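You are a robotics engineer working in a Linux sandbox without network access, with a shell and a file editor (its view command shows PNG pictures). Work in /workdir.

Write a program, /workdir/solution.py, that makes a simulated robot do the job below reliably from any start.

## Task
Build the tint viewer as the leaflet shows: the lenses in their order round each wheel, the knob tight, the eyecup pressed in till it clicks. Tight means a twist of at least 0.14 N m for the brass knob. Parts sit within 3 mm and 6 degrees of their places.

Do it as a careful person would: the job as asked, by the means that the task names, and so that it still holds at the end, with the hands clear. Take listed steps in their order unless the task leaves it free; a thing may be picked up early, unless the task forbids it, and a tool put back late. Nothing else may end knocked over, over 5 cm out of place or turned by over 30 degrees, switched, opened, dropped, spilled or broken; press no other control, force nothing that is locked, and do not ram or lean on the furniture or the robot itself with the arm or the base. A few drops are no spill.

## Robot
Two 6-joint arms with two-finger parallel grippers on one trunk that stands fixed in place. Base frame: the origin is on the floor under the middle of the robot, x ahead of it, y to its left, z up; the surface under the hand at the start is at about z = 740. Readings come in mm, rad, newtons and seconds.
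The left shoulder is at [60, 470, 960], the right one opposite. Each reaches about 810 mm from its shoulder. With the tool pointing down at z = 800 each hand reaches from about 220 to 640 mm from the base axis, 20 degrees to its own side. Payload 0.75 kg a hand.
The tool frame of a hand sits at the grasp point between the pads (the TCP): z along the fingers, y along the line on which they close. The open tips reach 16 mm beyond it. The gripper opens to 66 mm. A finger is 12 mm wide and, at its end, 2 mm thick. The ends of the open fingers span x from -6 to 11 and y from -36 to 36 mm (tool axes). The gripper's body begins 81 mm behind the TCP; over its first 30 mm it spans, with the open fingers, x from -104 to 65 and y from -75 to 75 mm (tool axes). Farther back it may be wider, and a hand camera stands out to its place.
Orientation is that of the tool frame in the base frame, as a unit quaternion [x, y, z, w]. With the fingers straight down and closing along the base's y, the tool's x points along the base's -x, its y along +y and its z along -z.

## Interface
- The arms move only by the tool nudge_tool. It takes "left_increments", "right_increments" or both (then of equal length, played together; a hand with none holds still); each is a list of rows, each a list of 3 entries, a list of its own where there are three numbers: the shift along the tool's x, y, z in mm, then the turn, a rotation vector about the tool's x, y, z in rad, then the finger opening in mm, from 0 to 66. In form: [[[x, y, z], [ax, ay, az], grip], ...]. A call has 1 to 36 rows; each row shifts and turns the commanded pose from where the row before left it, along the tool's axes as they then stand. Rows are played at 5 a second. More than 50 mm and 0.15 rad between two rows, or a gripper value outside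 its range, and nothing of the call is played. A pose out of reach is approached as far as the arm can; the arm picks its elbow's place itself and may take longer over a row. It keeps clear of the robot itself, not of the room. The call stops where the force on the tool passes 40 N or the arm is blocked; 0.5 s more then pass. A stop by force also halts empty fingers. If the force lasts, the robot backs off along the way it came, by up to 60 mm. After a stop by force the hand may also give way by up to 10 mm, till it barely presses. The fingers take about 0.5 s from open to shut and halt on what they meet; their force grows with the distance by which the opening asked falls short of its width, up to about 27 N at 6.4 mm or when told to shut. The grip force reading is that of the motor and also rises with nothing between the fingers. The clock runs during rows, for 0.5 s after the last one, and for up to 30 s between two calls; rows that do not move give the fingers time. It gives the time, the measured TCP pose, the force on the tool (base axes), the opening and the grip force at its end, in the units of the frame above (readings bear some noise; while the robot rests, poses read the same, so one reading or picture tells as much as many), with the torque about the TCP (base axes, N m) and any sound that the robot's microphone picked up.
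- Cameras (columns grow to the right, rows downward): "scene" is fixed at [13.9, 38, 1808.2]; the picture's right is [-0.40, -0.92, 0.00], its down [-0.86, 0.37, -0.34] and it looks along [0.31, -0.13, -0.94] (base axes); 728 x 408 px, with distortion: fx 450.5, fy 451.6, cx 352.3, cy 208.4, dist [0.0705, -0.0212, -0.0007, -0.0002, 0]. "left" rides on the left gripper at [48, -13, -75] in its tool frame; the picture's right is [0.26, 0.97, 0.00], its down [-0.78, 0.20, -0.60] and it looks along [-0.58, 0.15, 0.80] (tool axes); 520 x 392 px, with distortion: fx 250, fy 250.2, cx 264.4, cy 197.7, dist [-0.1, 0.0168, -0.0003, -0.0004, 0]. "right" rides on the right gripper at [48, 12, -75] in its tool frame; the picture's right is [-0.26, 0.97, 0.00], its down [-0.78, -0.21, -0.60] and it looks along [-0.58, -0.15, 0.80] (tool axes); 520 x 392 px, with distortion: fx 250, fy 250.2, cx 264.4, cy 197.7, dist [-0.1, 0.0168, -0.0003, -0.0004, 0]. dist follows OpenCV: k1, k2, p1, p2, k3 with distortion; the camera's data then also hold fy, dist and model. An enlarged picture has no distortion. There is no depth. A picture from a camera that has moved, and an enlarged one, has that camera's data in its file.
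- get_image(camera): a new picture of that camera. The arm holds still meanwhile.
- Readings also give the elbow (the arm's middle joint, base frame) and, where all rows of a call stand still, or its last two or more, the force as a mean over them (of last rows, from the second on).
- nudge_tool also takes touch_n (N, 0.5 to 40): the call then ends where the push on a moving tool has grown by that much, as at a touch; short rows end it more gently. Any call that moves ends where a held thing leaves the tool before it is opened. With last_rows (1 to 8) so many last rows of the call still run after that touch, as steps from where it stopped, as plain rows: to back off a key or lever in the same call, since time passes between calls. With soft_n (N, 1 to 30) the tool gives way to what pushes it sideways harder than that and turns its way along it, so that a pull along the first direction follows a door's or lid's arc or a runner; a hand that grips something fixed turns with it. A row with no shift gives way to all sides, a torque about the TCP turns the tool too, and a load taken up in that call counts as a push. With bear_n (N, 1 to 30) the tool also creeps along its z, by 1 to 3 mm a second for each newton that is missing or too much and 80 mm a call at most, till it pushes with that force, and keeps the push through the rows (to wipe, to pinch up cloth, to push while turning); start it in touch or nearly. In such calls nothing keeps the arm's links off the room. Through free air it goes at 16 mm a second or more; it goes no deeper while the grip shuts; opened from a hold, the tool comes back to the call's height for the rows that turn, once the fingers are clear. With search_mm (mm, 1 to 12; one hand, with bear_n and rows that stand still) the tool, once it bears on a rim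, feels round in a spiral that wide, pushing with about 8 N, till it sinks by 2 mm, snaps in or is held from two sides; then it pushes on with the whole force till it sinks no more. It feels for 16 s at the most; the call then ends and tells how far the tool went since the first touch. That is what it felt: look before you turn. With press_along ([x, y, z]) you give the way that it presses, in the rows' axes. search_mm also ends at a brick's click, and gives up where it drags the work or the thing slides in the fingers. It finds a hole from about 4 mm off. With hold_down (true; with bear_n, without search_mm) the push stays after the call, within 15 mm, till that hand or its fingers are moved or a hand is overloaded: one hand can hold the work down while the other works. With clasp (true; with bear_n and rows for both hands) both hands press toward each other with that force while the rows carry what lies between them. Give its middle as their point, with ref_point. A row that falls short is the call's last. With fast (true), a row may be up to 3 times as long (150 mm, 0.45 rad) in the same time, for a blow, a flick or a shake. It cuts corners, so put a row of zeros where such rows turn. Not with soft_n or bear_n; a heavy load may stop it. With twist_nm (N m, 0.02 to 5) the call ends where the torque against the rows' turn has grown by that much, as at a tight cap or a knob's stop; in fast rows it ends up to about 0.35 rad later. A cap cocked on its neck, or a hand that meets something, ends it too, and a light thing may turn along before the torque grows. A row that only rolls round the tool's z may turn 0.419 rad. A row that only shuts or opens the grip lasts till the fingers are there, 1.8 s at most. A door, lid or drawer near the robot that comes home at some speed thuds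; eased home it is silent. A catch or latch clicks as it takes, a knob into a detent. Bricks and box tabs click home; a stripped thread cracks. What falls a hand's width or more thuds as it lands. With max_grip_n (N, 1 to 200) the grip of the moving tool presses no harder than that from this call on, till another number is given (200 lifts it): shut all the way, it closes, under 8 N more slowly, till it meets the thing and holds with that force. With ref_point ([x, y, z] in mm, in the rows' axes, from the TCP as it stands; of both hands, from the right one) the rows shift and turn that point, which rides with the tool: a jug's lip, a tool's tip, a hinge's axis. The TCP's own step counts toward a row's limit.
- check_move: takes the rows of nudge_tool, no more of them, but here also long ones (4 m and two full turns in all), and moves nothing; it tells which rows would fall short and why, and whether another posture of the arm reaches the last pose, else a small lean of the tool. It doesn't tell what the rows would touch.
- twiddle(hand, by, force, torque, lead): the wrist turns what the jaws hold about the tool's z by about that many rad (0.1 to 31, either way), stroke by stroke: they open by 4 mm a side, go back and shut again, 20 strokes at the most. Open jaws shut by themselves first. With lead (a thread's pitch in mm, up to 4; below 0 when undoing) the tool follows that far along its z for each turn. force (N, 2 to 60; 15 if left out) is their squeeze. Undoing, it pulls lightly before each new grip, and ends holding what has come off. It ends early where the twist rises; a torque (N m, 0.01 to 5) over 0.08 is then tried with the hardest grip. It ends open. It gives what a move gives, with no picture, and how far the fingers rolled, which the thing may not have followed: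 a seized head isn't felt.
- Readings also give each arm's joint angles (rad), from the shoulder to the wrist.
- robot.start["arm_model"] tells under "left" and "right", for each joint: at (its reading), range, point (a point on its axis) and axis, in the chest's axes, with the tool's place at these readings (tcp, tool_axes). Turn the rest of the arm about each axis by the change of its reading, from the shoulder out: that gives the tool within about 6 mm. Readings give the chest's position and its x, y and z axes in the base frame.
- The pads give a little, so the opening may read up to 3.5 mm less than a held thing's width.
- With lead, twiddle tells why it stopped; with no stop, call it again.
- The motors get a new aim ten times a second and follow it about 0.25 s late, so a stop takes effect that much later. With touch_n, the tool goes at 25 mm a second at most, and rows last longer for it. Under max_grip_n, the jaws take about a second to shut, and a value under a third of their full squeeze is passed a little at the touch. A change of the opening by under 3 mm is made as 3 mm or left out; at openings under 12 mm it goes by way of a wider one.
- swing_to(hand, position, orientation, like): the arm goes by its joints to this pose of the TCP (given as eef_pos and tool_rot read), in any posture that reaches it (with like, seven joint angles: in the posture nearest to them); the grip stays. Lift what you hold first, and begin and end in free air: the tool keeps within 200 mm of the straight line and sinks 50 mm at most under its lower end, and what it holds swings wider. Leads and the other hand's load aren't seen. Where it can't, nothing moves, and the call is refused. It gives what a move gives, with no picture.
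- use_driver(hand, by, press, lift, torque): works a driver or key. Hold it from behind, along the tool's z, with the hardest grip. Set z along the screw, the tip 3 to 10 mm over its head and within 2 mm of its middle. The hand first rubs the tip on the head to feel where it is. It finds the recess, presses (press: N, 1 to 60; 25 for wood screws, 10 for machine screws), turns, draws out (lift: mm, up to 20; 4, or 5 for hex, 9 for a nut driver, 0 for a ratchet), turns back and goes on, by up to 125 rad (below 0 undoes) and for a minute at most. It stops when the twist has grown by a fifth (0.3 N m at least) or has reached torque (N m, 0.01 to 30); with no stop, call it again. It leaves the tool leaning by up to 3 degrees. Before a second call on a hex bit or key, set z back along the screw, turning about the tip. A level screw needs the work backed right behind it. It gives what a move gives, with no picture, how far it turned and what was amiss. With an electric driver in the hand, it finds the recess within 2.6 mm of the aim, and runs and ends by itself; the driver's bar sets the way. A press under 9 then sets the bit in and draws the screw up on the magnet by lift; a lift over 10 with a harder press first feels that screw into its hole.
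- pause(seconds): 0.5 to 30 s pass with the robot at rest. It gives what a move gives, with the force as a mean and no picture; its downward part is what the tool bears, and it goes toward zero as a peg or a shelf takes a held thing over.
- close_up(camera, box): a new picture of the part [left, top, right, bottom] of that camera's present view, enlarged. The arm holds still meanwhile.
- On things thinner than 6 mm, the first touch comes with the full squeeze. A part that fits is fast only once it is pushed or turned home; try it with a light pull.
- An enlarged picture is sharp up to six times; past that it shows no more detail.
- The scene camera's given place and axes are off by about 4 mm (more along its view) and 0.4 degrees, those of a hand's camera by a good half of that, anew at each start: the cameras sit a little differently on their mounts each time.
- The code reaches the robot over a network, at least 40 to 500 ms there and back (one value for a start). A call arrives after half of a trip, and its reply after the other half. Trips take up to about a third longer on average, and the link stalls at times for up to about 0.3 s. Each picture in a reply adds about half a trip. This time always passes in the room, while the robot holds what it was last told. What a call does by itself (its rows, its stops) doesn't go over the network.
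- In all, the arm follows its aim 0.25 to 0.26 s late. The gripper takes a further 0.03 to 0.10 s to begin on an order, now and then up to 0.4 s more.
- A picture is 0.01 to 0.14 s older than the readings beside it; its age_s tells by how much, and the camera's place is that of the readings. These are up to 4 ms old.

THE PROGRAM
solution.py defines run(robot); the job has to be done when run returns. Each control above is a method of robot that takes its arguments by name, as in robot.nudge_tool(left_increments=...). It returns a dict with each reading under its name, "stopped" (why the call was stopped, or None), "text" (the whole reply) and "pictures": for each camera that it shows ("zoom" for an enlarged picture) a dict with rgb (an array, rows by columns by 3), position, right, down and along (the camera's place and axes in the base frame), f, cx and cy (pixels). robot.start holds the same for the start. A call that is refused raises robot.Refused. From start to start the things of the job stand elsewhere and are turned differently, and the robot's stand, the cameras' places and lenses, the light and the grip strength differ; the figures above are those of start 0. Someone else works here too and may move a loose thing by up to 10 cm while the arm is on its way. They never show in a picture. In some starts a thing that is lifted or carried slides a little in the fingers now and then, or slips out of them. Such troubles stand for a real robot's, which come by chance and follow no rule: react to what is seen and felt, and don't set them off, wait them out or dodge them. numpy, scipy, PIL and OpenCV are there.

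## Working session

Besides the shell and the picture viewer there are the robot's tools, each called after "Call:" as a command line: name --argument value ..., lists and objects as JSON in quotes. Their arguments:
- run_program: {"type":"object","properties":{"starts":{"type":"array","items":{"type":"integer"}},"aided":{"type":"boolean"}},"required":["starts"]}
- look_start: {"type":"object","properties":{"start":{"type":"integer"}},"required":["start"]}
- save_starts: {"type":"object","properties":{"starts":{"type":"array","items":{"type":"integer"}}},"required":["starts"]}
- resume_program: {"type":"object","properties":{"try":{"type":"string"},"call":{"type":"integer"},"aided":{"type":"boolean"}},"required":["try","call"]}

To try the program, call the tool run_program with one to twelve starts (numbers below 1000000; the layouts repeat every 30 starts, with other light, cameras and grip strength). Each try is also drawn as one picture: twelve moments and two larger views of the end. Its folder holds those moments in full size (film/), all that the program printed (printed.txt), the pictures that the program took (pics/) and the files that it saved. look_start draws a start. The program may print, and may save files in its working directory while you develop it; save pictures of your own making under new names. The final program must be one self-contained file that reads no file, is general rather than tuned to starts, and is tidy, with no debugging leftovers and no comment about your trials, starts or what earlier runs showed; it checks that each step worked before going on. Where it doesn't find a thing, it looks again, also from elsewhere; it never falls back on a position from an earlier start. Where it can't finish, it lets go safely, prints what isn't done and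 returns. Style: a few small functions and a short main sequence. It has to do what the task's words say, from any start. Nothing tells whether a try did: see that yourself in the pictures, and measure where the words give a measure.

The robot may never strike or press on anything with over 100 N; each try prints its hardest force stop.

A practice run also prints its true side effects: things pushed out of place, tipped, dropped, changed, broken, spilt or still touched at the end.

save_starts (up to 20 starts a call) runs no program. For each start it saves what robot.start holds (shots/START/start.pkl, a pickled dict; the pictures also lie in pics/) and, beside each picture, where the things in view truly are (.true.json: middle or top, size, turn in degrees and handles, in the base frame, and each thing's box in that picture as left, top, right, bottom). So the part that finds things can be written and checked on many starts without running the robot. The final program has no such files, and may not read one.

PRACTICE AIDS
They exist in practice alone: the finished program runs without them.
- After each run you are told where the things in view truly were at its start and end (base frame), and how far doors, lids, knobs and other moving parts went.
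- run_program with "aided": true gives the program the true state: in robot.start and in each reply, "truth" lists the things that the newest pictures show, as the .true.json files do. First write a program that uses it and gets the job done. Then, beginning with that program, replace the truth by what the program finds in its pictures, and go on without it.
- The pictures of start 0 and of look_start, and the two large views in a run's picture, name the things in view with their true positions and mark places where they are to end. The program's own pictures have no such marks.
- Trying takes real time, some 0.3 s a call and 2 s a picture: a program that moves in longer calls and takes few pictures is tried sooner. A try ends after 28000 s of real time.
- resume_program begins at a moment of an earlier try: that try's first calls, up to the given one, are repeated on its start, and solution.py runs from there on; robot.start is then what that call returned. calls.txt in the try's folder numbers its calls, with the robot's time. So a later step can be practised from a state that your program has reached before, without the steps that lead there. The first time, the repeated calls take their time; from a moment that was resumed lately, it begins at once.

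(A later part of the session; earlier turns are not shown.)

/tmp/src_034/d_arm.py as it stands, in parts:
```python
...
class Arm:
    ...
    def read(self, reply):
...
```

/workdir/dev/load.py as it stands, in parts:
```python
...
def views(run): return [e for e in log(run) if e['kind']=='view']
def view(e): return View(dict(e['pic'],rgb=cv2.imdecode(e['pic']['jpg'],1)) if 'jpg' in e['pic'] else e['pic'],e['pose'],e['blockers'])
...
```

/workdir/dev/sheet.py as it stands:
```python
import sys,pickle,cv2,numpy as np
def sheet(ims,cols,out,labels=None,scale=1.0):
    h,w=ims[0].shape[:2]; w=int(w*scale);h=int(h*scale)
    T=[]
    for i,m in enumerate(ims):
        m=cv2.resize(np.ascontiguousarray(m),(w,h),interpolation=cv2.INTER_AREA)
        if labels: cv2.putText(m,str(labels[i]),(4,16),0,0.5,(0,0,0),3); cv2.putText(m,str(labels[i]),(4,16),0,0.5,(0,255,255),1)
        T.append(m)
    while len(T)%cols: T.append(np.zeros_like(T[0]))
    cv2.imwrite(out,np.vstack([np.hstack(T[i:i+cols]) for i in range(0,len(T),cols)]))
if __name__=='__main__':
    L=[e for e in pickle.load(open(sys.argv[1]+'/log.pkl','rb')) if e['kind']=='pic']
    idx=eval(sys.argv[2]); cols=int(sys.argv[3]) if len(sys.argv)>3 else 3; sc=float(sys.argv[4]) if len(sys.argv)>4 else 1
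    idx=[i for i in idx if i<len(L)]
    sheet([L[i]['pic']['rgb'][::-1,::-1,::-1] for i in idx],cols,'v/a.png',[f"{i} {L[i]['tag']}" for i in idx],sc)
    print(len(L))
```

Call:
run_program --starts '[101,102,105,92,93,94,95,100,106,107]'

```text
start 101: the program ran to its end; ended at 1946 s after 1023 calls; force stops 0; side effects: none; picture: runs/034_start101/film.png
truly, at the start (base frame, mm): tint viewer base middle [501.0, 3.0, 787.0], turned -97.0 degrees; white spacer middle [339.0, 184.0, 755.0], turned -90.0 degrees; white spacer middle [409.0, 184.0, 755.0], turned -90.0 degrees; white spacer middle [339.0, -144.0, 755.0], turned -90.0 degrees; lens wheel middle [533.0, 330.0, 754.0], turned -90.0 degrees; red tint lens middle [407.0, -274.0, 752.0], turned -90.0 degrees; orange tint lens middle [337.0, 382.0, 752.0], turned -90.0 degrees; yellow tint lens middle [337.0, -206.0, 752.0], turned -90.0 degrees; green tint lens middle [407.0, 246.0, 752.0], turned -90.0 degrees; brown tint lens middle [383.0, 444.0, 747.0], turned -14.0 degrees; grey tint lens middle [407.0, -342.0, 752.0], turned -90.0 degrees; lens wheel middle [533.0, -290.0, 754.0], turned -90.0 degrees; blue tint lens middle [407.0, 382.0, 752.0], turned -90.0 degrees; teal tint lens middle [337.0, -342.0, 752.0], turned -90.0 degrees; cream tint lens middle [407.0, 314.0, 752.0], turned -90.0 degrees; pink tint lens middle [407.0, -206.0, 752.0], turned -90.0 degrees
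truly, at the end (base frame, mm): tint viewer base middle [352.0, 25.0, 787.0], turned -97.0 degrees; white spacer middle [332.0, 28.0, 812.0], turned -25.0 degrees; lens wheel middle [333.0, 27.0, 773.0], turned -157.0 degrees; orange tint lens middle [300.0, -16.0, 771.0], turned -176.0 degrees; yellow tint lens middle [354.0, -22.0, 771.0], turned -158.0 degrees; green tint lens middle [386.0, 21.0, 771.0], turned -66.0 degrees; brown tint lens middle [364.0, 71.0, 771.0], turned -56.0 degrees; lens wheel middle [332.0, 28.0, 799.0], turned -96.0 degrees; blue tint lens middle [279.0, 34.0, 797.0], turned -88.0 degrees; teal tint lens middle [301.0, -15.0, 797.0], turned -67.0 degrees; cream tint lens middle [354.0, -22.0, 797.0], turned -129.0 degrees; pink tint lens middle [386.0, 22.0, 797.0], turned -97.0 degrees; purple tint lens middle [364.0, 71.0, 797.0], turned -82.0 degrees; black tint lens middle [311.0, 77.0, 797.0], turned 60.0 degrees; blue bridge plate middle [379.0, 22.0, 819.0], turned -97.0 degrees; brass knob middle [332.0, 28.0, 831.0], turned -108.0 degrees
[212] wheel: (let go on purpose)
[265] green lens: it is not where it was
[303] green lens: a lens has been moved
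[539] wheel: (let go on purpose)
[617] purple lens: (let go on purpose)
[770] spacer: it is not where it was
[812] bridge: it is not where it was
[862] knob: (let go on purpose)
[975] eyecup: (let go on purpose)
[1019] The tint viewer is built.
[1023] real 2416 s, cpu 370 s

start 102: the program ran to its end; ended at 782 s after 321 calls; force stops 0; side effects: none; picture: runs/034_start102/film.png
truly, at the start (base frame, mm): tint viewer base middle [505.0, -57.0, 787.0], turned -91.0 degrees; white spacer middle [339.0, 84.0, 755.0], turned -90.0 degrees; white spacer middle [409.0, 84.0, 755.0], turned -90.0 degrees; white spacer middle [339.0, -244.0, 755.0], turned -90.0 degrees; lens wheel middle [533.0, 230.0, 754.0], turned -90.0 degrees; red tint lens middle [407.0, -374.0, 752.0], turned -90.0 degrees; orange tint lens middle [337.0, 282.0, 752.0], turned -90.0 degrees; yellow tint lens middle [337.0, -306.0, 752.0], turned -90.0 degrees; green tint lens middle [407.0, 146.0, 752.0], turned -90.0 degrees; brown tint lens middle [337.0, 214.0, 752.0], turned -90.0 degrees; grey tint lens middle [407.0, -442.0, 752.0], turned -90.0 degrees; lens wheel middle [533.0, -390.0, 754.0], turned -90.0 degrees; blue tint lens middle [407.0, 282.0, 752.0], turned -90.0 degrees; teal tint lens middle [315.0, -451.0, 752.0], turned 93.0 degrees; cream tint lens middle [407.0, 214.0, 752.0], turned -90.0 degrees; pink tint lens middle [407.0, -306.0, 752.0], turned -90.0 degrees
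truly, at the end (base frame, mm): tint viewer base middle [351.0, -48.0, 787.0], turned -89.0 degrees; white spacer middle [331.0, -49.0, 760.0], turned -108.0 degrees; white spacer middle [409.0, 85.0, 755.0], turned -90.0 degrees; white spacer middle [339.0, -244.0, 755.0], turned -90.0 degrees; lens wheel middle [377.0, -9.0, 808.0], turned -149.0 degrees; red tint lens middle [407.0, -374.0, 752.0], turned -90.0 degrees; orange tint lens middle [337.0, 283.0, 752.0], turned -90.0 degrees; yellow tint lens middle [337.0, -306.0, 752.0], turned -90.0 degrees; green tint lens middle [407.0, 147.0, 752.0], turned -90.0 degrees; brown tint lens middle [337.0, 215.0, 752.0], turned -90.0 degrees; grey tint lens middle [407.0, -442.0, 752.0], turned -90.0 degrees; lens wheel middle [533.0, -390.0, 754.0], turned -90.0 degrees; blue tint lens middle [407.0, 283.0, 752.0], turned -90.0 degrees; teal tint lens middle [315.0, -451.0, 752.0], turned 93.0 degrees; cream tint lens middle [407.0, 215.0, 752.0], turned -90.0 degrees; pink tint lens middle [407.0, -306.0, 752.0], turned -90.0 degrees
[210] wheel: (let go on purpose)
[316] The tint viewer is not finished, from this step on: a part is nowhere to be seen
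[321] real 1105 s, cpu 303 s

start 105: the program ran to its end; ended at 1927 s after 833 calls; force stops 0; side effects: none; picture: runs/034_start105/film.png
truly, at the start (base frame, mm): tint viewer base middle [480.0, -27.0, 787.0], turned -96.0 degrees; white spacer middle [389.0, 134.0, 755.0], turned -90.0 degrees; white spacer middle [459.0, 134.0, 755.0], turned -90.0 degrees; white spacer middle [389.0, -194.0, 755.0], turned -90.0 degrees; lens wheel middle [583.0, 280.0, 754.0], turned -90.0 degrees; red tint lens middle [449.0, -202.0, 752.0], turned -176.0 degrees; orange tint lens middle [387.0, 332.0, 752.0], turned -90.0 degrees; yellow tint lens middle [387.0, -256.0, 752.0], turned -90.0 degrees; green tint lens middle [457.0, 196.0, 752.0], turned -90.0 degrees; brown tint lens middle [389.0, 273.0, 752.0], turned -92.0 degrees; grey tint lens middle [457.0, -392.0, 752.0], turned -90.0 degrees; lens wheel middle [583.0, -340.0, 754.0], turned -90.0 degrees; blue tint lens middle [457.0, 332.0, 752.0], turned -90.0 degrees; teal tint lens middle [387.0, -392.0, 752.0], turned -90.0 degrees; cream tint lens middle [457.0, 264.0, 752.0], turned -90.0 degrees; pink tint lens middle [457.0, -256.0, 752.0], turned -90.0 degrees
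truly, at the end (base frame, mm): tint viewer base middle [410.0, -54.0, 787.0], turned -92.0 degrees; white spacer middle [390.0, -53.0, 786.0], turned -104.0 degrees; white spacer middle [390.0, -53.0, 812.0], turned -114.0 degrees; white spacer middle [390.0, -53.0, 760.0], turned -74.0 degrees; lens wheel middle [390.0, -53.0, 799.0], turned -152.0 degrees; red tint lens middle [336.0, -51.0, 771.0], turned 150.0 degrees; orange tint lens middle [361.0, -99.0, 771.0], turned -78.0 degrees; yellow tint lens middle [416.0, -100.0, 771.0], turned -18.0 degrees; green tint lens middle [444.0, -54.0, 771.0], turned -120.0 degrees; brown tint lens middle [418.0, -7.0, 771.0], turned 132.0 degrees; grey tint lens middle [365.0, -6.0, 771.0], turned -16.0 degrees; lens wheel middle [390.0, -53.0, 773.0], turned -32.0 degrees; blue tint lens middle [336.0, -51.0, 799.0], turned -49.0 degrees; teal tint lens middle [361.0, -99.0, 797.0], turned -81.0 degrees; cream tint lens middle [415.0, -101.0, 795.0], turned 173.0 degrees; pink tint lens middle [444.0, -55.0, 796.0], turned -92.0 degrees
[222] green lens: it is not where it was
[634] bridge: (let go on purpose)
[685] knob: (let go on purpose)
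[829] The tint viewer is not finished, from this step on: a part is nowhere to be seen
[833] real 2156 s, cpu 576 s

start 92: the program ran to its end; ended at 2308 s after 1014 calls; force stops 0; side effects: none; picture: runs/034_start92/film.png
truly, at the start (base frame, mm): tint viewer base middle [506.0, 1.0, 787.0], turned -84.0 degrees; white spacer middle [341.0, 177.0, 755.0], turned -89.0 degrees; white spacer middle [411.0, 178.0, 755.0], turned -89.0 degrees; white spacer middle [339.0, -144.0, 755.0], turned -90.0 degrees; lens wheel middle [533.0, 326.0, 754.0], turned -89.0 degrees; red tint lens middle [467.0, -171.0, 752.0], turned -10.0 degrees; orange tint lens middle [314.0, 380.0, 752.0], turned 148.0 degrees; yellow tint lens middle [397.0, -405.0, 747.0], turned 70.0 degrees; green tint lens middle [408.0, 240.0, 752.0], turned -89.0 degrees; brown tint lens middle [337.0, 307.0, 752.0], turned -89.0 degrees; grey tint lens middle [407.0, -342.0, 752.0], turned -90.0 degrees; lens wheel middle [533.0, -290.0, 754.0], turned -90.0 degrees; blue tint lens middle [393.0, 384.0, 752.0], turned -123.0 degrees; teal tint lens middle [316.0, -399.0, 749.0], turned 63.0 degrees; cream tint lens middle [407.0, 308.0, 752.0], turned -89.0 degrees; pink tint lens middle [407.0, -206.0, 752.0], turned -90.0 degrees
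truly, at the end (base frame, mm): tint viewer base middle [358.0, 28.0, 787.0], turned -88.0 degrees; white spacer middle [338.0, 27.0, 812.0], turned 164.0 degrees; lens wheel middle [338.0, 27.0, 773.0], turned -147.0 degrees; orange tint lens middle [313.0, -21.0, 771.0], turned 76.0 degrees; yellow tint lens middle [367.0, -18.0, 771.0], turned -18.0 degrees; green tint lens middle [392.0, 29.0, 771.0], turned -36.0 degrees; brown tint lens middle [363.0, 75.0, 771.0], turned -173.0 degrees; grey tint lens middle [309.0, 73.0, 771.0], turned -74.0 degrees; lens wheel middle [338.0, 27.0, 799.0], turned 92.0 degrees; blue tint lens middle [284.0, 24.0, 797.0], turned -133.0 degrees; teal tint lens middle [314.0, -21.0, 797.0], turned -132.0 degrees; cream tint lens middle [367.0, -19.0, 797.0], turned 141.0 degrees; pink tint lens middle [392.0, 29.0, 797.0], turned -102.0 degrees; purple tint lens middle [363.0, 74.0, 797.0], turned -115.0 degrees; black tint lens middle [309.0, 72.0, 797.0], turned 37.0 degrees; blue bridge plate middle [385.0, 29.0, 819.0], turned -87.0 degrees
[204] wheel: it is not where it was
[253] green lens: it is not where it was
[291] green lens: a lens has been moved
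[527] wheel: (let go on purpose)
[747] spacer: it is not where it was
[772] spacer: the fingers did not get round it
[806] bridge: it is not where it was
[854] knob: (let go on purpose)
[1010] The tint viewer is built.
[1014] real 2643 s, cpu 447 s

start 93: the program ran to its end; ended at 847 s after 335 calls; force stops 0; side effects: none; picture: runs/034_start93/film.png
truly, at the start (base frame, mm): tint viewer base middle [520.0, -66.0, 787.0], turned -84.0 degrees; white spacer middle [339.0, 84.0, 755.0], turned -90.0 degrees; white spacer middle [409.0, 84.0, 755.0], turned -90.0 degrees; white spacer middle [339.0, -244.0, 755.0], turned -90.0 degrees; lens wheel middle [533.0, 230.0, 754.0], turned -90.0 degrees; red tint lens middle [407.0, -374.0, 752.0], turned -90.0 degrees; orange tint lens middle [337.0, 282.0, 752.0], turned -90.0 degrees; yellow tint lens middle [337.0, -306.0, 752.0], turned -90.0 degrees; green tint lens middle [407.0, 146.0, 752.0], turned -90.0 degrees; brown tint lens middle [337.0, 214.0, 752.0], turned -90.0 degrees; grey tint lens middle [399.0, -452.0, 752.0], turned 118.0 degrees; lens wheel middle [533.0, -390.0, 754.0], turned -90.0 degrees; blue tint lens middle [407.0, 282.0, 752.0], turned -90.0 degrees; teal tint lens middle [337.0, -442.0, 752.0], turned -90.0 degrees; cream tint lens middle [407.0, 214.0, 752.0], turned -90.0 degrees; pink tint lens middle [407.0, -306.0, 752.0], turned -90.0 degrees
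truly, at the end (base frame, mm): tint viewer base middle [357.0, -54.0, 787.0], turned -84.0 degrees; white spacer middle [337.0, -56.0, 760.0], turned -98.0 degrees; white spacer middle [409.0, 84.0, 755.0], turned -90.0 degrees; white spacer middle [339.0, -244.0, 755.0], turned -90.0 degrees; lens wheel middle [366.0, -34.0, 817.0], turned -147.0 degrees; red tint lens middle [407.0, -374.0, 752.0], turned -90.0 degrees; orange tint lens middle [337.0, 282.0, 752.0], turned -90.0 degrees; yellow tint lens middle [337.0, -306.0, 752.0], turned -90.0 degrees; green tint lens middle [407.0, 146.0, 752.0], turned -90.0 degrees; brown tint lens middle [337.0, 214.0, 752.0], turned -90.0 degrees; grey tint lens middle [399.0, -452.0, 752.0], turned 118.0 degrees; lens wheel middle [533.0, -390.0, 754.0], turned -90.0 degrees; blue tint lens middle [407.0, 282.0, 752.0], turned -90.0 degrees; teal tint lens middle [337.0, -442.0, 752.0], turned -90.0 degrees; cream tint lens middle [407.0, 214.0, 752.0], turned -90.0 degrees; pink tint lens middle [407.0, -306.0, 752.0], turned -90.0 degrees
[214] wheel: (let go on purpose)
[330] The tint viewer is not finished, from this step on: a part is nowhere to be seen
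[335] real 1187 s, cpu 338 s

start 94: the program ran to its end; ended at 1558 s after 902 calls; force stops 0; side effects: none; picture: runs/034_start94/film.png
truly, at the start (base frame, mm): tint viewer base middle [459.0, -62.0, 787.0], turned -98.0 degrees; white spacer middle [338.0, 91.0, 755.0], turned -90.0 degrees; white spacer middle [408.0, 91.0, 755.0], turned -90.0 degrees; white spacer middle [339.0, -244.0, 755.0], turned -90.0 degrees; lens wheel middle [531.0, 237.0, 754.0], turned -90.0 degrees; red tint lens middle [407.0, -374.0, 752.0], turned -90.0 degrees; orange tint lens middle [316.0, 293.0, 752.0], turned -180.0 degrees; yellow tint lens middle [337.0, -306.0, 752.0], turned -90.0 degrees; green tint lens middle [405.0, 153.0, 752.0], turned -90.0 degrees; brown tint lens middle [335.0, 221.0, 752.0], turned -90.0 degrees; grey tint lens middle [407.0, -442.0, 752.0], turned -90.0 degrees; lens wheel middle [533.0, -390.0, 754.0], turned -90.0 degrees; blue tint lens middle [405.0, 289.0, 752.0], turned -90.0 degrees; teal tint lens middle [321.0, -452.0, 752.0], turned 158.0 degrees; cream tint lens middle [405.0, 221.0, 752.0], turned -90.0 degrees; pink tint lens middle [407.0, -306.0, 752.0], turned -90.0 degrees
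truly, at the end (base frame, mm): tint viewer base middle [358.0, -40.0, 787.0], turned -97.0 degrees; white spacer middle [338.0, -38.0, 760.0], turned -110.0 degrees; white spacer middle [338.0, -38.0, 786.0], turned -119.0 degrees; lens wheel middle [338.0, -38.0, 773.0], turned -97.0 degrees; orange tint lens middle [306.0, -80.0, 771.0], turned 52.0 degrees; yellow tint lens middle [359.0, -87.0, 771.0], turned -24.0 degrees; green tint lens middle [392.0, -44.0, 771.0], turned -84.0 degrees; brown tint lens middle [371.0, 6.0, 771.0], turned -156.0 degrees; grey tint lens middle [317.0, 12.0, 771.0], turned 39.0 degrees; lens wheel middle [338.0, -37.0, 799.0], turned -36.0 degrees; blue tint lens middle [285.0, -31.0, 797.0], turned -37.0 degrees; teal tint lens middle [307.0, -81.0, 797.0], turned -134.0 degrees; cream tint lens middle [360.0, -87.0, 797.0], turned 174.0 degrees; pink tint lens middle [392.0, -43.0, 797.0], turned -97.0 degrees; purple tint lens middle [370.0, 6.0, 797.0], turned -34.0 degrees; black tint lens middle [317.0, 12.0, 797.0], turned -111.0 degrees
[208] wheel: (let go on purpose)
[259] green lens: it is not where it was
[392] orange lens: it is not where it was
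[747] knob: (let go on purpose)
[898] The tint viewer is built.
[902] real 1944 s, cpu 179 s

start 95: the program ran to its end; ended at 1724 s after 1028 calls; force stops 0; side effects: none; picture: runs/034_start95/film.png
truly, at the start (base frame, mm): tint viewer base middle [474.0, -2.0, 787.0], turned -94.0 degrees; white spacer middle [339.0, 178.0, 755.0], turned -90.0 degrees; white spacer middle [409.0, 178.0, 755.0], turned -90.0 degrees; white spacer middle [339.0, -144.0, 755.0], turned -90.0 degrees; lens wheel middle [532.0, 325.0, 754.0], turned -90.0 degrees; red tint lens middle [407.0, -274.0, 752.0], turned -90.0 degrees; orange tint lens middle [336.0, 376.0, 752.0], turned -90.0 degrees; yellow tint lens middle [316.0, -205.0, 752.0], turned -150.0 degrees; green tint lens middle [406.0, 240.0, 752.0], turned -90.0 degrees; brown tint lens middle [336.0, 308.0, 752.0], turned -90.0 degrees; grey tint lens middle [407.0, -342.0, 752.0], turned -90.0 degrees; lens wheel middle [533.0, -290.0, 754.0], turned -90.0 degrees; blue tint lens middle [406.0, 376.0, 752.0], turned -90.0 degrees; teal tint lens middle [396.0, -404.0, 747.0], turned -54.0 degrees; cream tint lens middle [406.0, 308.0, 752.0], turned -90.0 degrees; pink tint lens middle [390.0, -212.0, 752.0], turned -142.0 degrees
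truly, at the end (base frame, mm): tint viewer base middle [351.0, 21.0, 787.0], turned -93.0 degrees; white spacer middle [331.0, 22.0, 760.0], turned -110.0 degrees; white spacer middle [331.0, 23.0, 812.0], turned 124.0 degrees; lens wheel middle [331.0, 23.0, 773.0], turned -153.0 degrees; orange tint lens middle [301.0, -22.0, 771.0], turned -154.0 degrees; yellow tint lens middle [355.0, -25.0, 771.0], turned -67.0 degrees; green tint lens middle [385.0, 19.0, 771.0], turned 21.0 degrees; brown tint lens middle [360.0, 68.0, 771.0], turned -127.0 degrees; grey tint lens middle [307.0, 71.0, 771.0], turned -104.0 degrees; lens wheel middle [331.0, 23.0, 799.0], turned -36.0 degrees; blue tint lens middle [278.0, 28.0, 797.0], turned -36.0 degrees; teal tint lens middle [299.0, -22.0, 797.0], turned -85.0 degrees; cream tint lens middle [354.0, -27.0, 797.0], turned -163.0 degrees; pink tint lens middle [385.0, 17.0, 797.0], turned -162.0 degrees; purple tint lens middle [363.0, 66.0, 797.0], turned -138.0 degrees; black tint lens middle [309.0, 71.0, 797.0], turned -75.0 degrees
[212] wheel: (let go on purpose)
[267] green lens: it is not where it was
[305] green lens: a lens has been moved
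[406] grey lens: the right arm stopped: stopped in row 13 (right hand): the held thing left the tool; the commanded pose is now the measured one
[589] wheel: (let go on purpose)
[758] spacer: it is not where it was
[832] knob: (let go on purpose)
[957] eyecup: (let go on purpose)
[1024] The tint viewer is built.
[1028] real 2144 s, cpu 246 s

start 100: the program ran to its end; ended at 2059 s after 1092 calls; force stops 0; side effects: none; picture: runs/034_start100/film.png
truly, at the start (base frame, mm): tint viewer base middle [426.0, 21.0, 787.0], turned -179.0 degrees; white spacer middle [289.0, 184.0, 755.0], turned -90.0 degrees; white spacer middle [359.0, 184.0, 755.0], turned -90.0 degrees; white spacer middle [289.0, -144.0, 755.0], turned -90.0 degrees; lens wheel middle [483.0, 330.0, 754.0], turned -90.0 degrees; red tint lens middle [357.0, -274.0, 752.0], turned -90.0 degrees; orange tint lens middle [343.0, 444.0, 747.0], turned -8.0 degrees; yellow tint lens middle [287.0, -206.0, 752.0], turned -90.0 degrees; green tint lens middle [357.0, 246.0, 752.0], turned -90.0 degrees; brown tint lens middle [271.0, 322.0, 752.0], turned 53.0 degrees; grey tint lens middle [357.0, -342.0, 752.0], turned -90.0 degrees; lens wheel middle [483.0, -290.0, 754.0], turned -90.0 degrees; blue tint lens middle [357.0, 382.0, 752.0], turned -90.0 degrees; teal tint lens middle [281.0, -355.0, 752.0], turned 7.0 degrees; cream tint lens middle [357.0, 314.0, 752.0], turned -90.0 degrees; pink tint lens middle [357.0, -206.0, 752.0], turned -90.0 degrees
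truly, at the end (base frame, mm): tint viewer base middle [311.0, 12.0, 787.0], turned -156.0 degrees; white spacer middle [304.0, 30.0, 760.0], turned -96.0 degrees; white spacer middle [303.0, 30.0, 786.0], turned -106.0 degrees; lens wheel middle [304.0, 30.0, 773.0], turned -157.0 degrees; orange tint lens middle [250.0, 37.0, 771.0], turned 87.0 degrees; yellow tint lens middle [271.0, -13.0, 771.0], turned -97.0 degrees; green tint lens middle [324.0, -20.0, 771.0], turned -112.0 degrees; brown tint lens middle [357.0, 23.0, 771.0], turned 14.0 degrees; grey tint lens middle [336.0, 73.0, 771.0], turned 54.0 degrees; lens wheel middle [303.0, 30.0, 799.0], turned -36.0 degrees; blue tint lens middle [282.0, 79.0, 797.0], turned -47.0 degrees; teal tint lens middle [250.0, 36.0, 797.0], turned 17.0 degrees; cream tint lens middle [272.0, -14.0, 797.0], turned -18.0 degrees; pink tint lens middle [326.0, -19.0, 797.0], turned -50.0 degrees; purple tint lens middle [357.0, 24.0, 797.0], turned -95.0 degrees; black tint lens middle [335.0, 73.0, 797.0], turned -31.0 degrees
[216] wheel: (let go on purpose)
[264] green lens: it is not where it was
[304] green lens: a lens has been moved
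[409] red lens: it is not where it was
[548] wheel: (let go on purpose)
[666] blue lens: (let go on purpose)
[700] blue lens: (let go on purpose)
[832] bridge: it is not where it was
[884] knob: (let go on purpose)
[1017] eyecup: (let go on purpose)
[1058] eyecup: it does not go down
[1088] The tint viewer is built.
[1092] real 2516 s, cpu 357 s

start 106: the program ran to its end; ended at 915 s after 329 calls; force stops 0; side effects: none; picture: runs/034_start106/film.png
truly, at the start (base frame, mm): tint viewer base middle [518.0, 38.0, 787.0], turned -89.0 degrees; white spacer middle [389.0, 184.0, 755.0], turned -90.0 degrees; white spacer middle [459.0, 184.0, 755.0], turned -90.0 degrees; white spacer middle [389.0, -144.0, 755.0], turned -90.0 degrees; lens wheel middle [583.0, 330.0, 754.0], turned -90.0 degrees; red tint lens middle [457.0, -274.0, 752.0], turned -90.0 degrees; orange tint lens middle [377.0, 344.0, 752.0], turned -102.0 degrees; yellow tint lens middle [387.0, -206.0, 752.0], turned -90.0 degrees; green tint lens middle [457.0, 246.0, 752.0], turned -90.0 degrees; brown tint lens middle [408.0, 444.0, 747.0], turned 143.0 degrees; grey tint lens middle [457.0, -342.0, 752.0], turned -90.0 degrees; lens wheel middle [583.0, -290.0, 754.0], turned -90.0 degrees; blue tint lens middle [457.0, 382.0, 752.0], turned -90.0 degrees; teal tint lens middle [387.0, -342.0, 752.0], turned -90.0 degrees; cream tint lens middle [442.0, 313.0, 752.0], turned -179.0 degrees; pink tint lens middle [457.0, -206.0, 752.0], turned -90.0 degrees
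truly, at the end (base frame, mm): tint viewer base middle [402.0, 37.0, 787.0], turned -91.0 degrees; white spacer middle [382.0, 37.0, 760.0], turned -90.0 degrees; white spacer middle [458.0, 185.0, 755.0], turned -90.0 degrees; white spacer middle [389.0, -144.0, 755.0], turned -90.0 degrees; lens wheel middle [451.0, 80.0, 794.0], turned -147.0 degrees; red tint lens middle [457.0, -274.0, 752.0], turned -90.0 degrees; orange tint lens middle [376.0, 346.0, 752.0], turned -102.0 degrees; yellow tint lens middle [387.0, -206.0, 752.0], turned -90.0 degrees; green tint lens middle [456.0, 247.0, 752.0], turned -90.0 degrees; brown tint lens middle [408.0, 444.0, 747.0], turned 143.0 degrees; grey tint lens middle [457.0, -342.0, 752.0], turned -90.0 degrees; lens wheel middle [583.0, -290.0, 754.0], turned -90.0 degrees; blue tint lens middle [457.0, 383.0, 752.0], turned -90.0 degrees; teal tint lens middle [387.0, -342.0, 752.0], turned -90.0 degrees; cream tint lens middle [441.0, 314.0, 752.0], turned -179.0 degrees; pink tint lens middle [457.0, -206.0, 752.0], turned -90.0 degrees
[202] wheel: (let go on purpose)
[324] The tint viewer is not finished, from this step on: a part is nowhere to be seen
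[329] real 1233 s, cpu 377 s

start 107: the program ran to its end; ended at 2137 s after 1073 calls; force stops 0; side effects: none; picture: runs/034_start107/film.png
truly, at the start (base frame, mm): tint viewer base middle [495.0, -15.0, 787.0], turned 82.0 degrees; white spacer middle [389.0, 134.0, 755.0], turned -90.0 degrees; white spacer middle [459.0, 134.0, 755.0], turned -90.0 degrees; white spacer middle [388.0, -203.0, 755.0], turned -89.0 degrees; lens wheel middle [583.0, 280.0, 754.0], turned -90.0 degrees; red tint lens middle [457.0, -332.0, 752.0], turned -89.0 degrees; orange tint lens middle [386.0, 392.0, 749.0], turned -145.0 degrees; yellow tint lens middle [386.0, -265.0, 752.0], turned -89.0 degrees; green tint lens middle [457.0, 196.0, 752.0], turned -90.0 degrees; brown tint lens middle [379.0, 279.0, 752.0], turned -162.0 degrees; grey tint lens middle [458.0, -400.0, 752.0], turned -89.0 degrees; lens wheel middle [583.0, -347.0, 754.0], turned -89.0 degrees; blue tint lens middle [457.0, 332.0, 752.0], turned -90.0 degrees; teal tint lens middle [388.0, -401.0, 752.0], turned -89.0 degrees; cream tint lens middle [457.0, 264.0, 752.0], turned -90.0 degrees; pink tint lens middle [456.0, -264.0, 752.0], turned -89.0 degrees
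truly, at the end (base frame, mm): tint viewer base middle [389.0, -73.0, 787.0], turned 62.0 degrees; white spacer middle [406.0, -83.0, 786.0], turned -103.0 degrees; white spacer middle [406.0, -82.0, 812.0], turned -162.0 degrees; lens wheel middle [406.0, -83.0, 799.0], turned 121.0 degrees; orange tint lens middle [453.0, -55.0, 771.0], turned 76.0 degrees; yellow tint lens middle [405.0, -29.0, 771.0], turned -62.0 degrees; green tint lens middle [359.0, -56.0, 771.0], turned -105.0 degrees; brown tint lens middle [360.0, -110.0, 771.0], turned -178.0 degrees; grey tint lens middle [407.0, -137.0, 771.0], turned 5.0 degrees; lens wheel middle [406.0, -83.0, 773.0], turned -59.0 degrees; blue tint lens middle [453.0, -109.0, 797.0], turned -179.0 degrees; teal tint lens middle [452.0, -55.0, 797.0], turned -47.0 degrees; cream tint lens middle [405.0, -29.0, 797.0], turned -135.0 degrees; pink tint lens middle [359.0, -56.0, 797.0], turned 6.0 degrees; purple tint lens middle [360.0, -111.0, 797.0], turned -54.0 degrees; black tint lens middle [407.0, -137.0, 797.0], turned -120.0 degrees
[183] spacer: it is not where it was
[319] grey lens: it is not where it was
[352] grey lens: a lens has been moved
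[560] wheel: (let go on purpose)
[756] cream lens: it is not where it was
[886] bridge: the left arm stopped: stopped in row 9 (left hand): the held thing left the tool; the commanded pose is now the measured one
[926] knob: it is not where it was
[1025] eyecup: it is not where it was
[1069] The tint viewer is built.
[1073] real 2364 s, cpu 368 s
```

```bash
cd /workdir; for s in 102 93 106; do grep -A9 FAULT runs/034_start$s/dbg.txt | cut -c1-130; done; grep -A34 "FAULT KNOB" runs/034_start105/dbg.txt | cut -c1-130; python3 - <<'EOF'
exec(open('/workdir/dev/load.py').read())
from sheet import sheet
ims=[];lab=[]
for s,n0,ks in ((102,210,(0,1,3)),(93,214,(0,1,3)),(106,202,(0,1,3)),(105,685,(1,3,5))):
    V=[e for e in views(f'034_start{s}') if e['n']>n0]
    for k in ks: ims.append(view(V[k]).rgb[...,::-1].copy());lab.append(f"{s} c{V[k]['n']}")
sheet(ims,4,'v/a.png',lab,0.8)
EOF
```

```text
[209 350s] FAULT WHEEL None [333. -51. 854.] base [328. -53.]
[210 352s] !! wheel: (let go on purpose)
[212 354s]   grip 10.0 gap 9.9 [ 0.5 -0.9  0.1] [-0.3 -0.2 -0. ]
[220 367s] inspect WHEEL [328. -53. 763.] 0.17 
[220 367s] scan [333. -52. 745.] (0, True, 0.62)
[224 385s] inspect WHEEL [328. -57. 745.] 0.15 
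[224 385s] scan [328. -53. 754.] (0, True, 0.62)
[228 404s] inspect WHEEL [370. -35. 745.] 0.22 
[228 404s] scan [333. -52. 745.] (0.9, True, 0.62)
[232 424s] inspect WHEEL [369. -52. 745.] 0.16 
[213 359s] FAULT WHEEL None [341. -55. 854.] base [339. -55.]
[214 360s] !! wheel: (let go on purpose)
[216 363s]   grip 10.0 gap 10.1 [-0.1 -0.  -0. ] [ 0.  0. -0.]
[224 376s] inspect WHEEL [339. -55. 763.] 0.23 
[224 376s] scan [339. -55. 745.] (0, True, 0.62)
[228 395s] inspect WHEEL [363. -44. 745.] 0.29 
[228 395s] scan [339. -55. 754.] (0, True, 0.62)
[232 413s] inspect WHEEL [362. -43. 745.] 0.25 
[232 413s] scan [339. -55. 745.] (0.9, True, 0.62)
[236 432s] inspect WHEEL [356. -43. 745.] 0.24 
[201 360s] FAULT WHEEL None [419.  63. 852.] base [388.  38.]
[202 362s] !! wheel: (let go on purpose)
[204 365s]   grip 10.0 gap 9.9 [0. 0. 0.] [0. 0. 0.]
[211 374s] inspect WHEEL [388.  38. 763.] 0.21 
[211 374s] scan [419.  63. 745.] (0, True, 0.62)
[215 392s] inspect WHEEL [485.  57. 745.] 0.2 
[215 392s] scan [388.  38. 754.] (0, True, 0.62)
[219 412s] inspect WHEEL [485.  73. 745.] 0.22 
[222 428s] inspect WHEEL [442.  -5. 745.] 0.16 
[222 428s] scan [419.  63. 745.] (0.9, True, 0.62)
[684 1307s] FAULT KNOB None [402. -62. 862.] base [389. -51.]
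[685 1309s] !! knob: (let go on purpose)
[689 1315s]   grip 10.0 gap 10.1 [-0.   0.1  0. ] [ 0.  0. -0.]
[694 1321s] inspect KNOB [389. -51. 831.] 0.36 
[694 1321s] scan [402. -62. 745.] (0, True, 0.62)
[698 1339s] inspect KNOB [487. -78. 754.] 0.33 
[700 1346s] inspect KNOB [450. -85. 812.] 0.52 
[700 1346s] scan [389. -52. 794.] (0, True, 0.62)
[704 1364s] inspect KNOB [452. -88. 809.] 0.6 
[706 1371s] inspect KNOB [484. -80. 751.] 0.35 
[706 1371s] scan [402. -62. 745.] (0.9, True, 0.62)
[710 1388s] inspect KNOB [433. -94. 804.] 0.46 
[712 1395s] inspect KNOB [470. -62. 751.] 0.0 
[712 1395s] scan [389. -52. 794.] (0.9, True, 0.62)
[716 1411s] inspect KNOB [440. -85. 806.] 0.46 
[718 1418s] inspect KNOB [463. -82. 748.] 0.0 
[718 1418s] scan [402. -62. 745.] (-0.9, True, 0.62)
[722 1434s] inspect KNOB [ 482. -107.  748.] 0.38 
[724 1441s] inspect KNOB [446. -88. 809.] 0.48 
[724 1441s] scan [389. -52. 794.] (-0.9, True, 0.62)
[728 1462s] inspect KNOB [ 466. -114.  748.] 0.0 
[730 1468s] inspect KNOB [ 431. -102.  806.] 0.48 
[730 1468s] scan [402. -62. 745.] (0.4, True, 0.62)
[734 1484s] inspect KNOB [430. -94. 804.] 0.52 
[736 1492s] inspect KNOB [482. -76. 751.] 0.44 
[736 1492s] scan [389. -52. 794.] (0.4, True, 0.62)
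[740 1510s] inspect KNOB [447. -95. 806.] 0.48 
[742 1518s] inspect KNOB [481. -60. 754.] 0.0 
[742 1518s] scan [394. -30. 745.] (0.4, True, 0.62)
[746 1534s] inspect KNOB [430. -92. 804.] 0.48 
[748 1542s] inspect KNOB [480. -77. 754.] 0.14 
[748 1542s] scan [ 394. -220.  745.] (0.4, True, 0.62)
[750 1549s] scan [574. -30. 745.] (0.4, True, 0.62)
[752 1560s] scan [394. 160. 745.] (0.4, True, 0.62)
[757 1588s] inspect KNOB [468. 129. 751.] 0.2 
```

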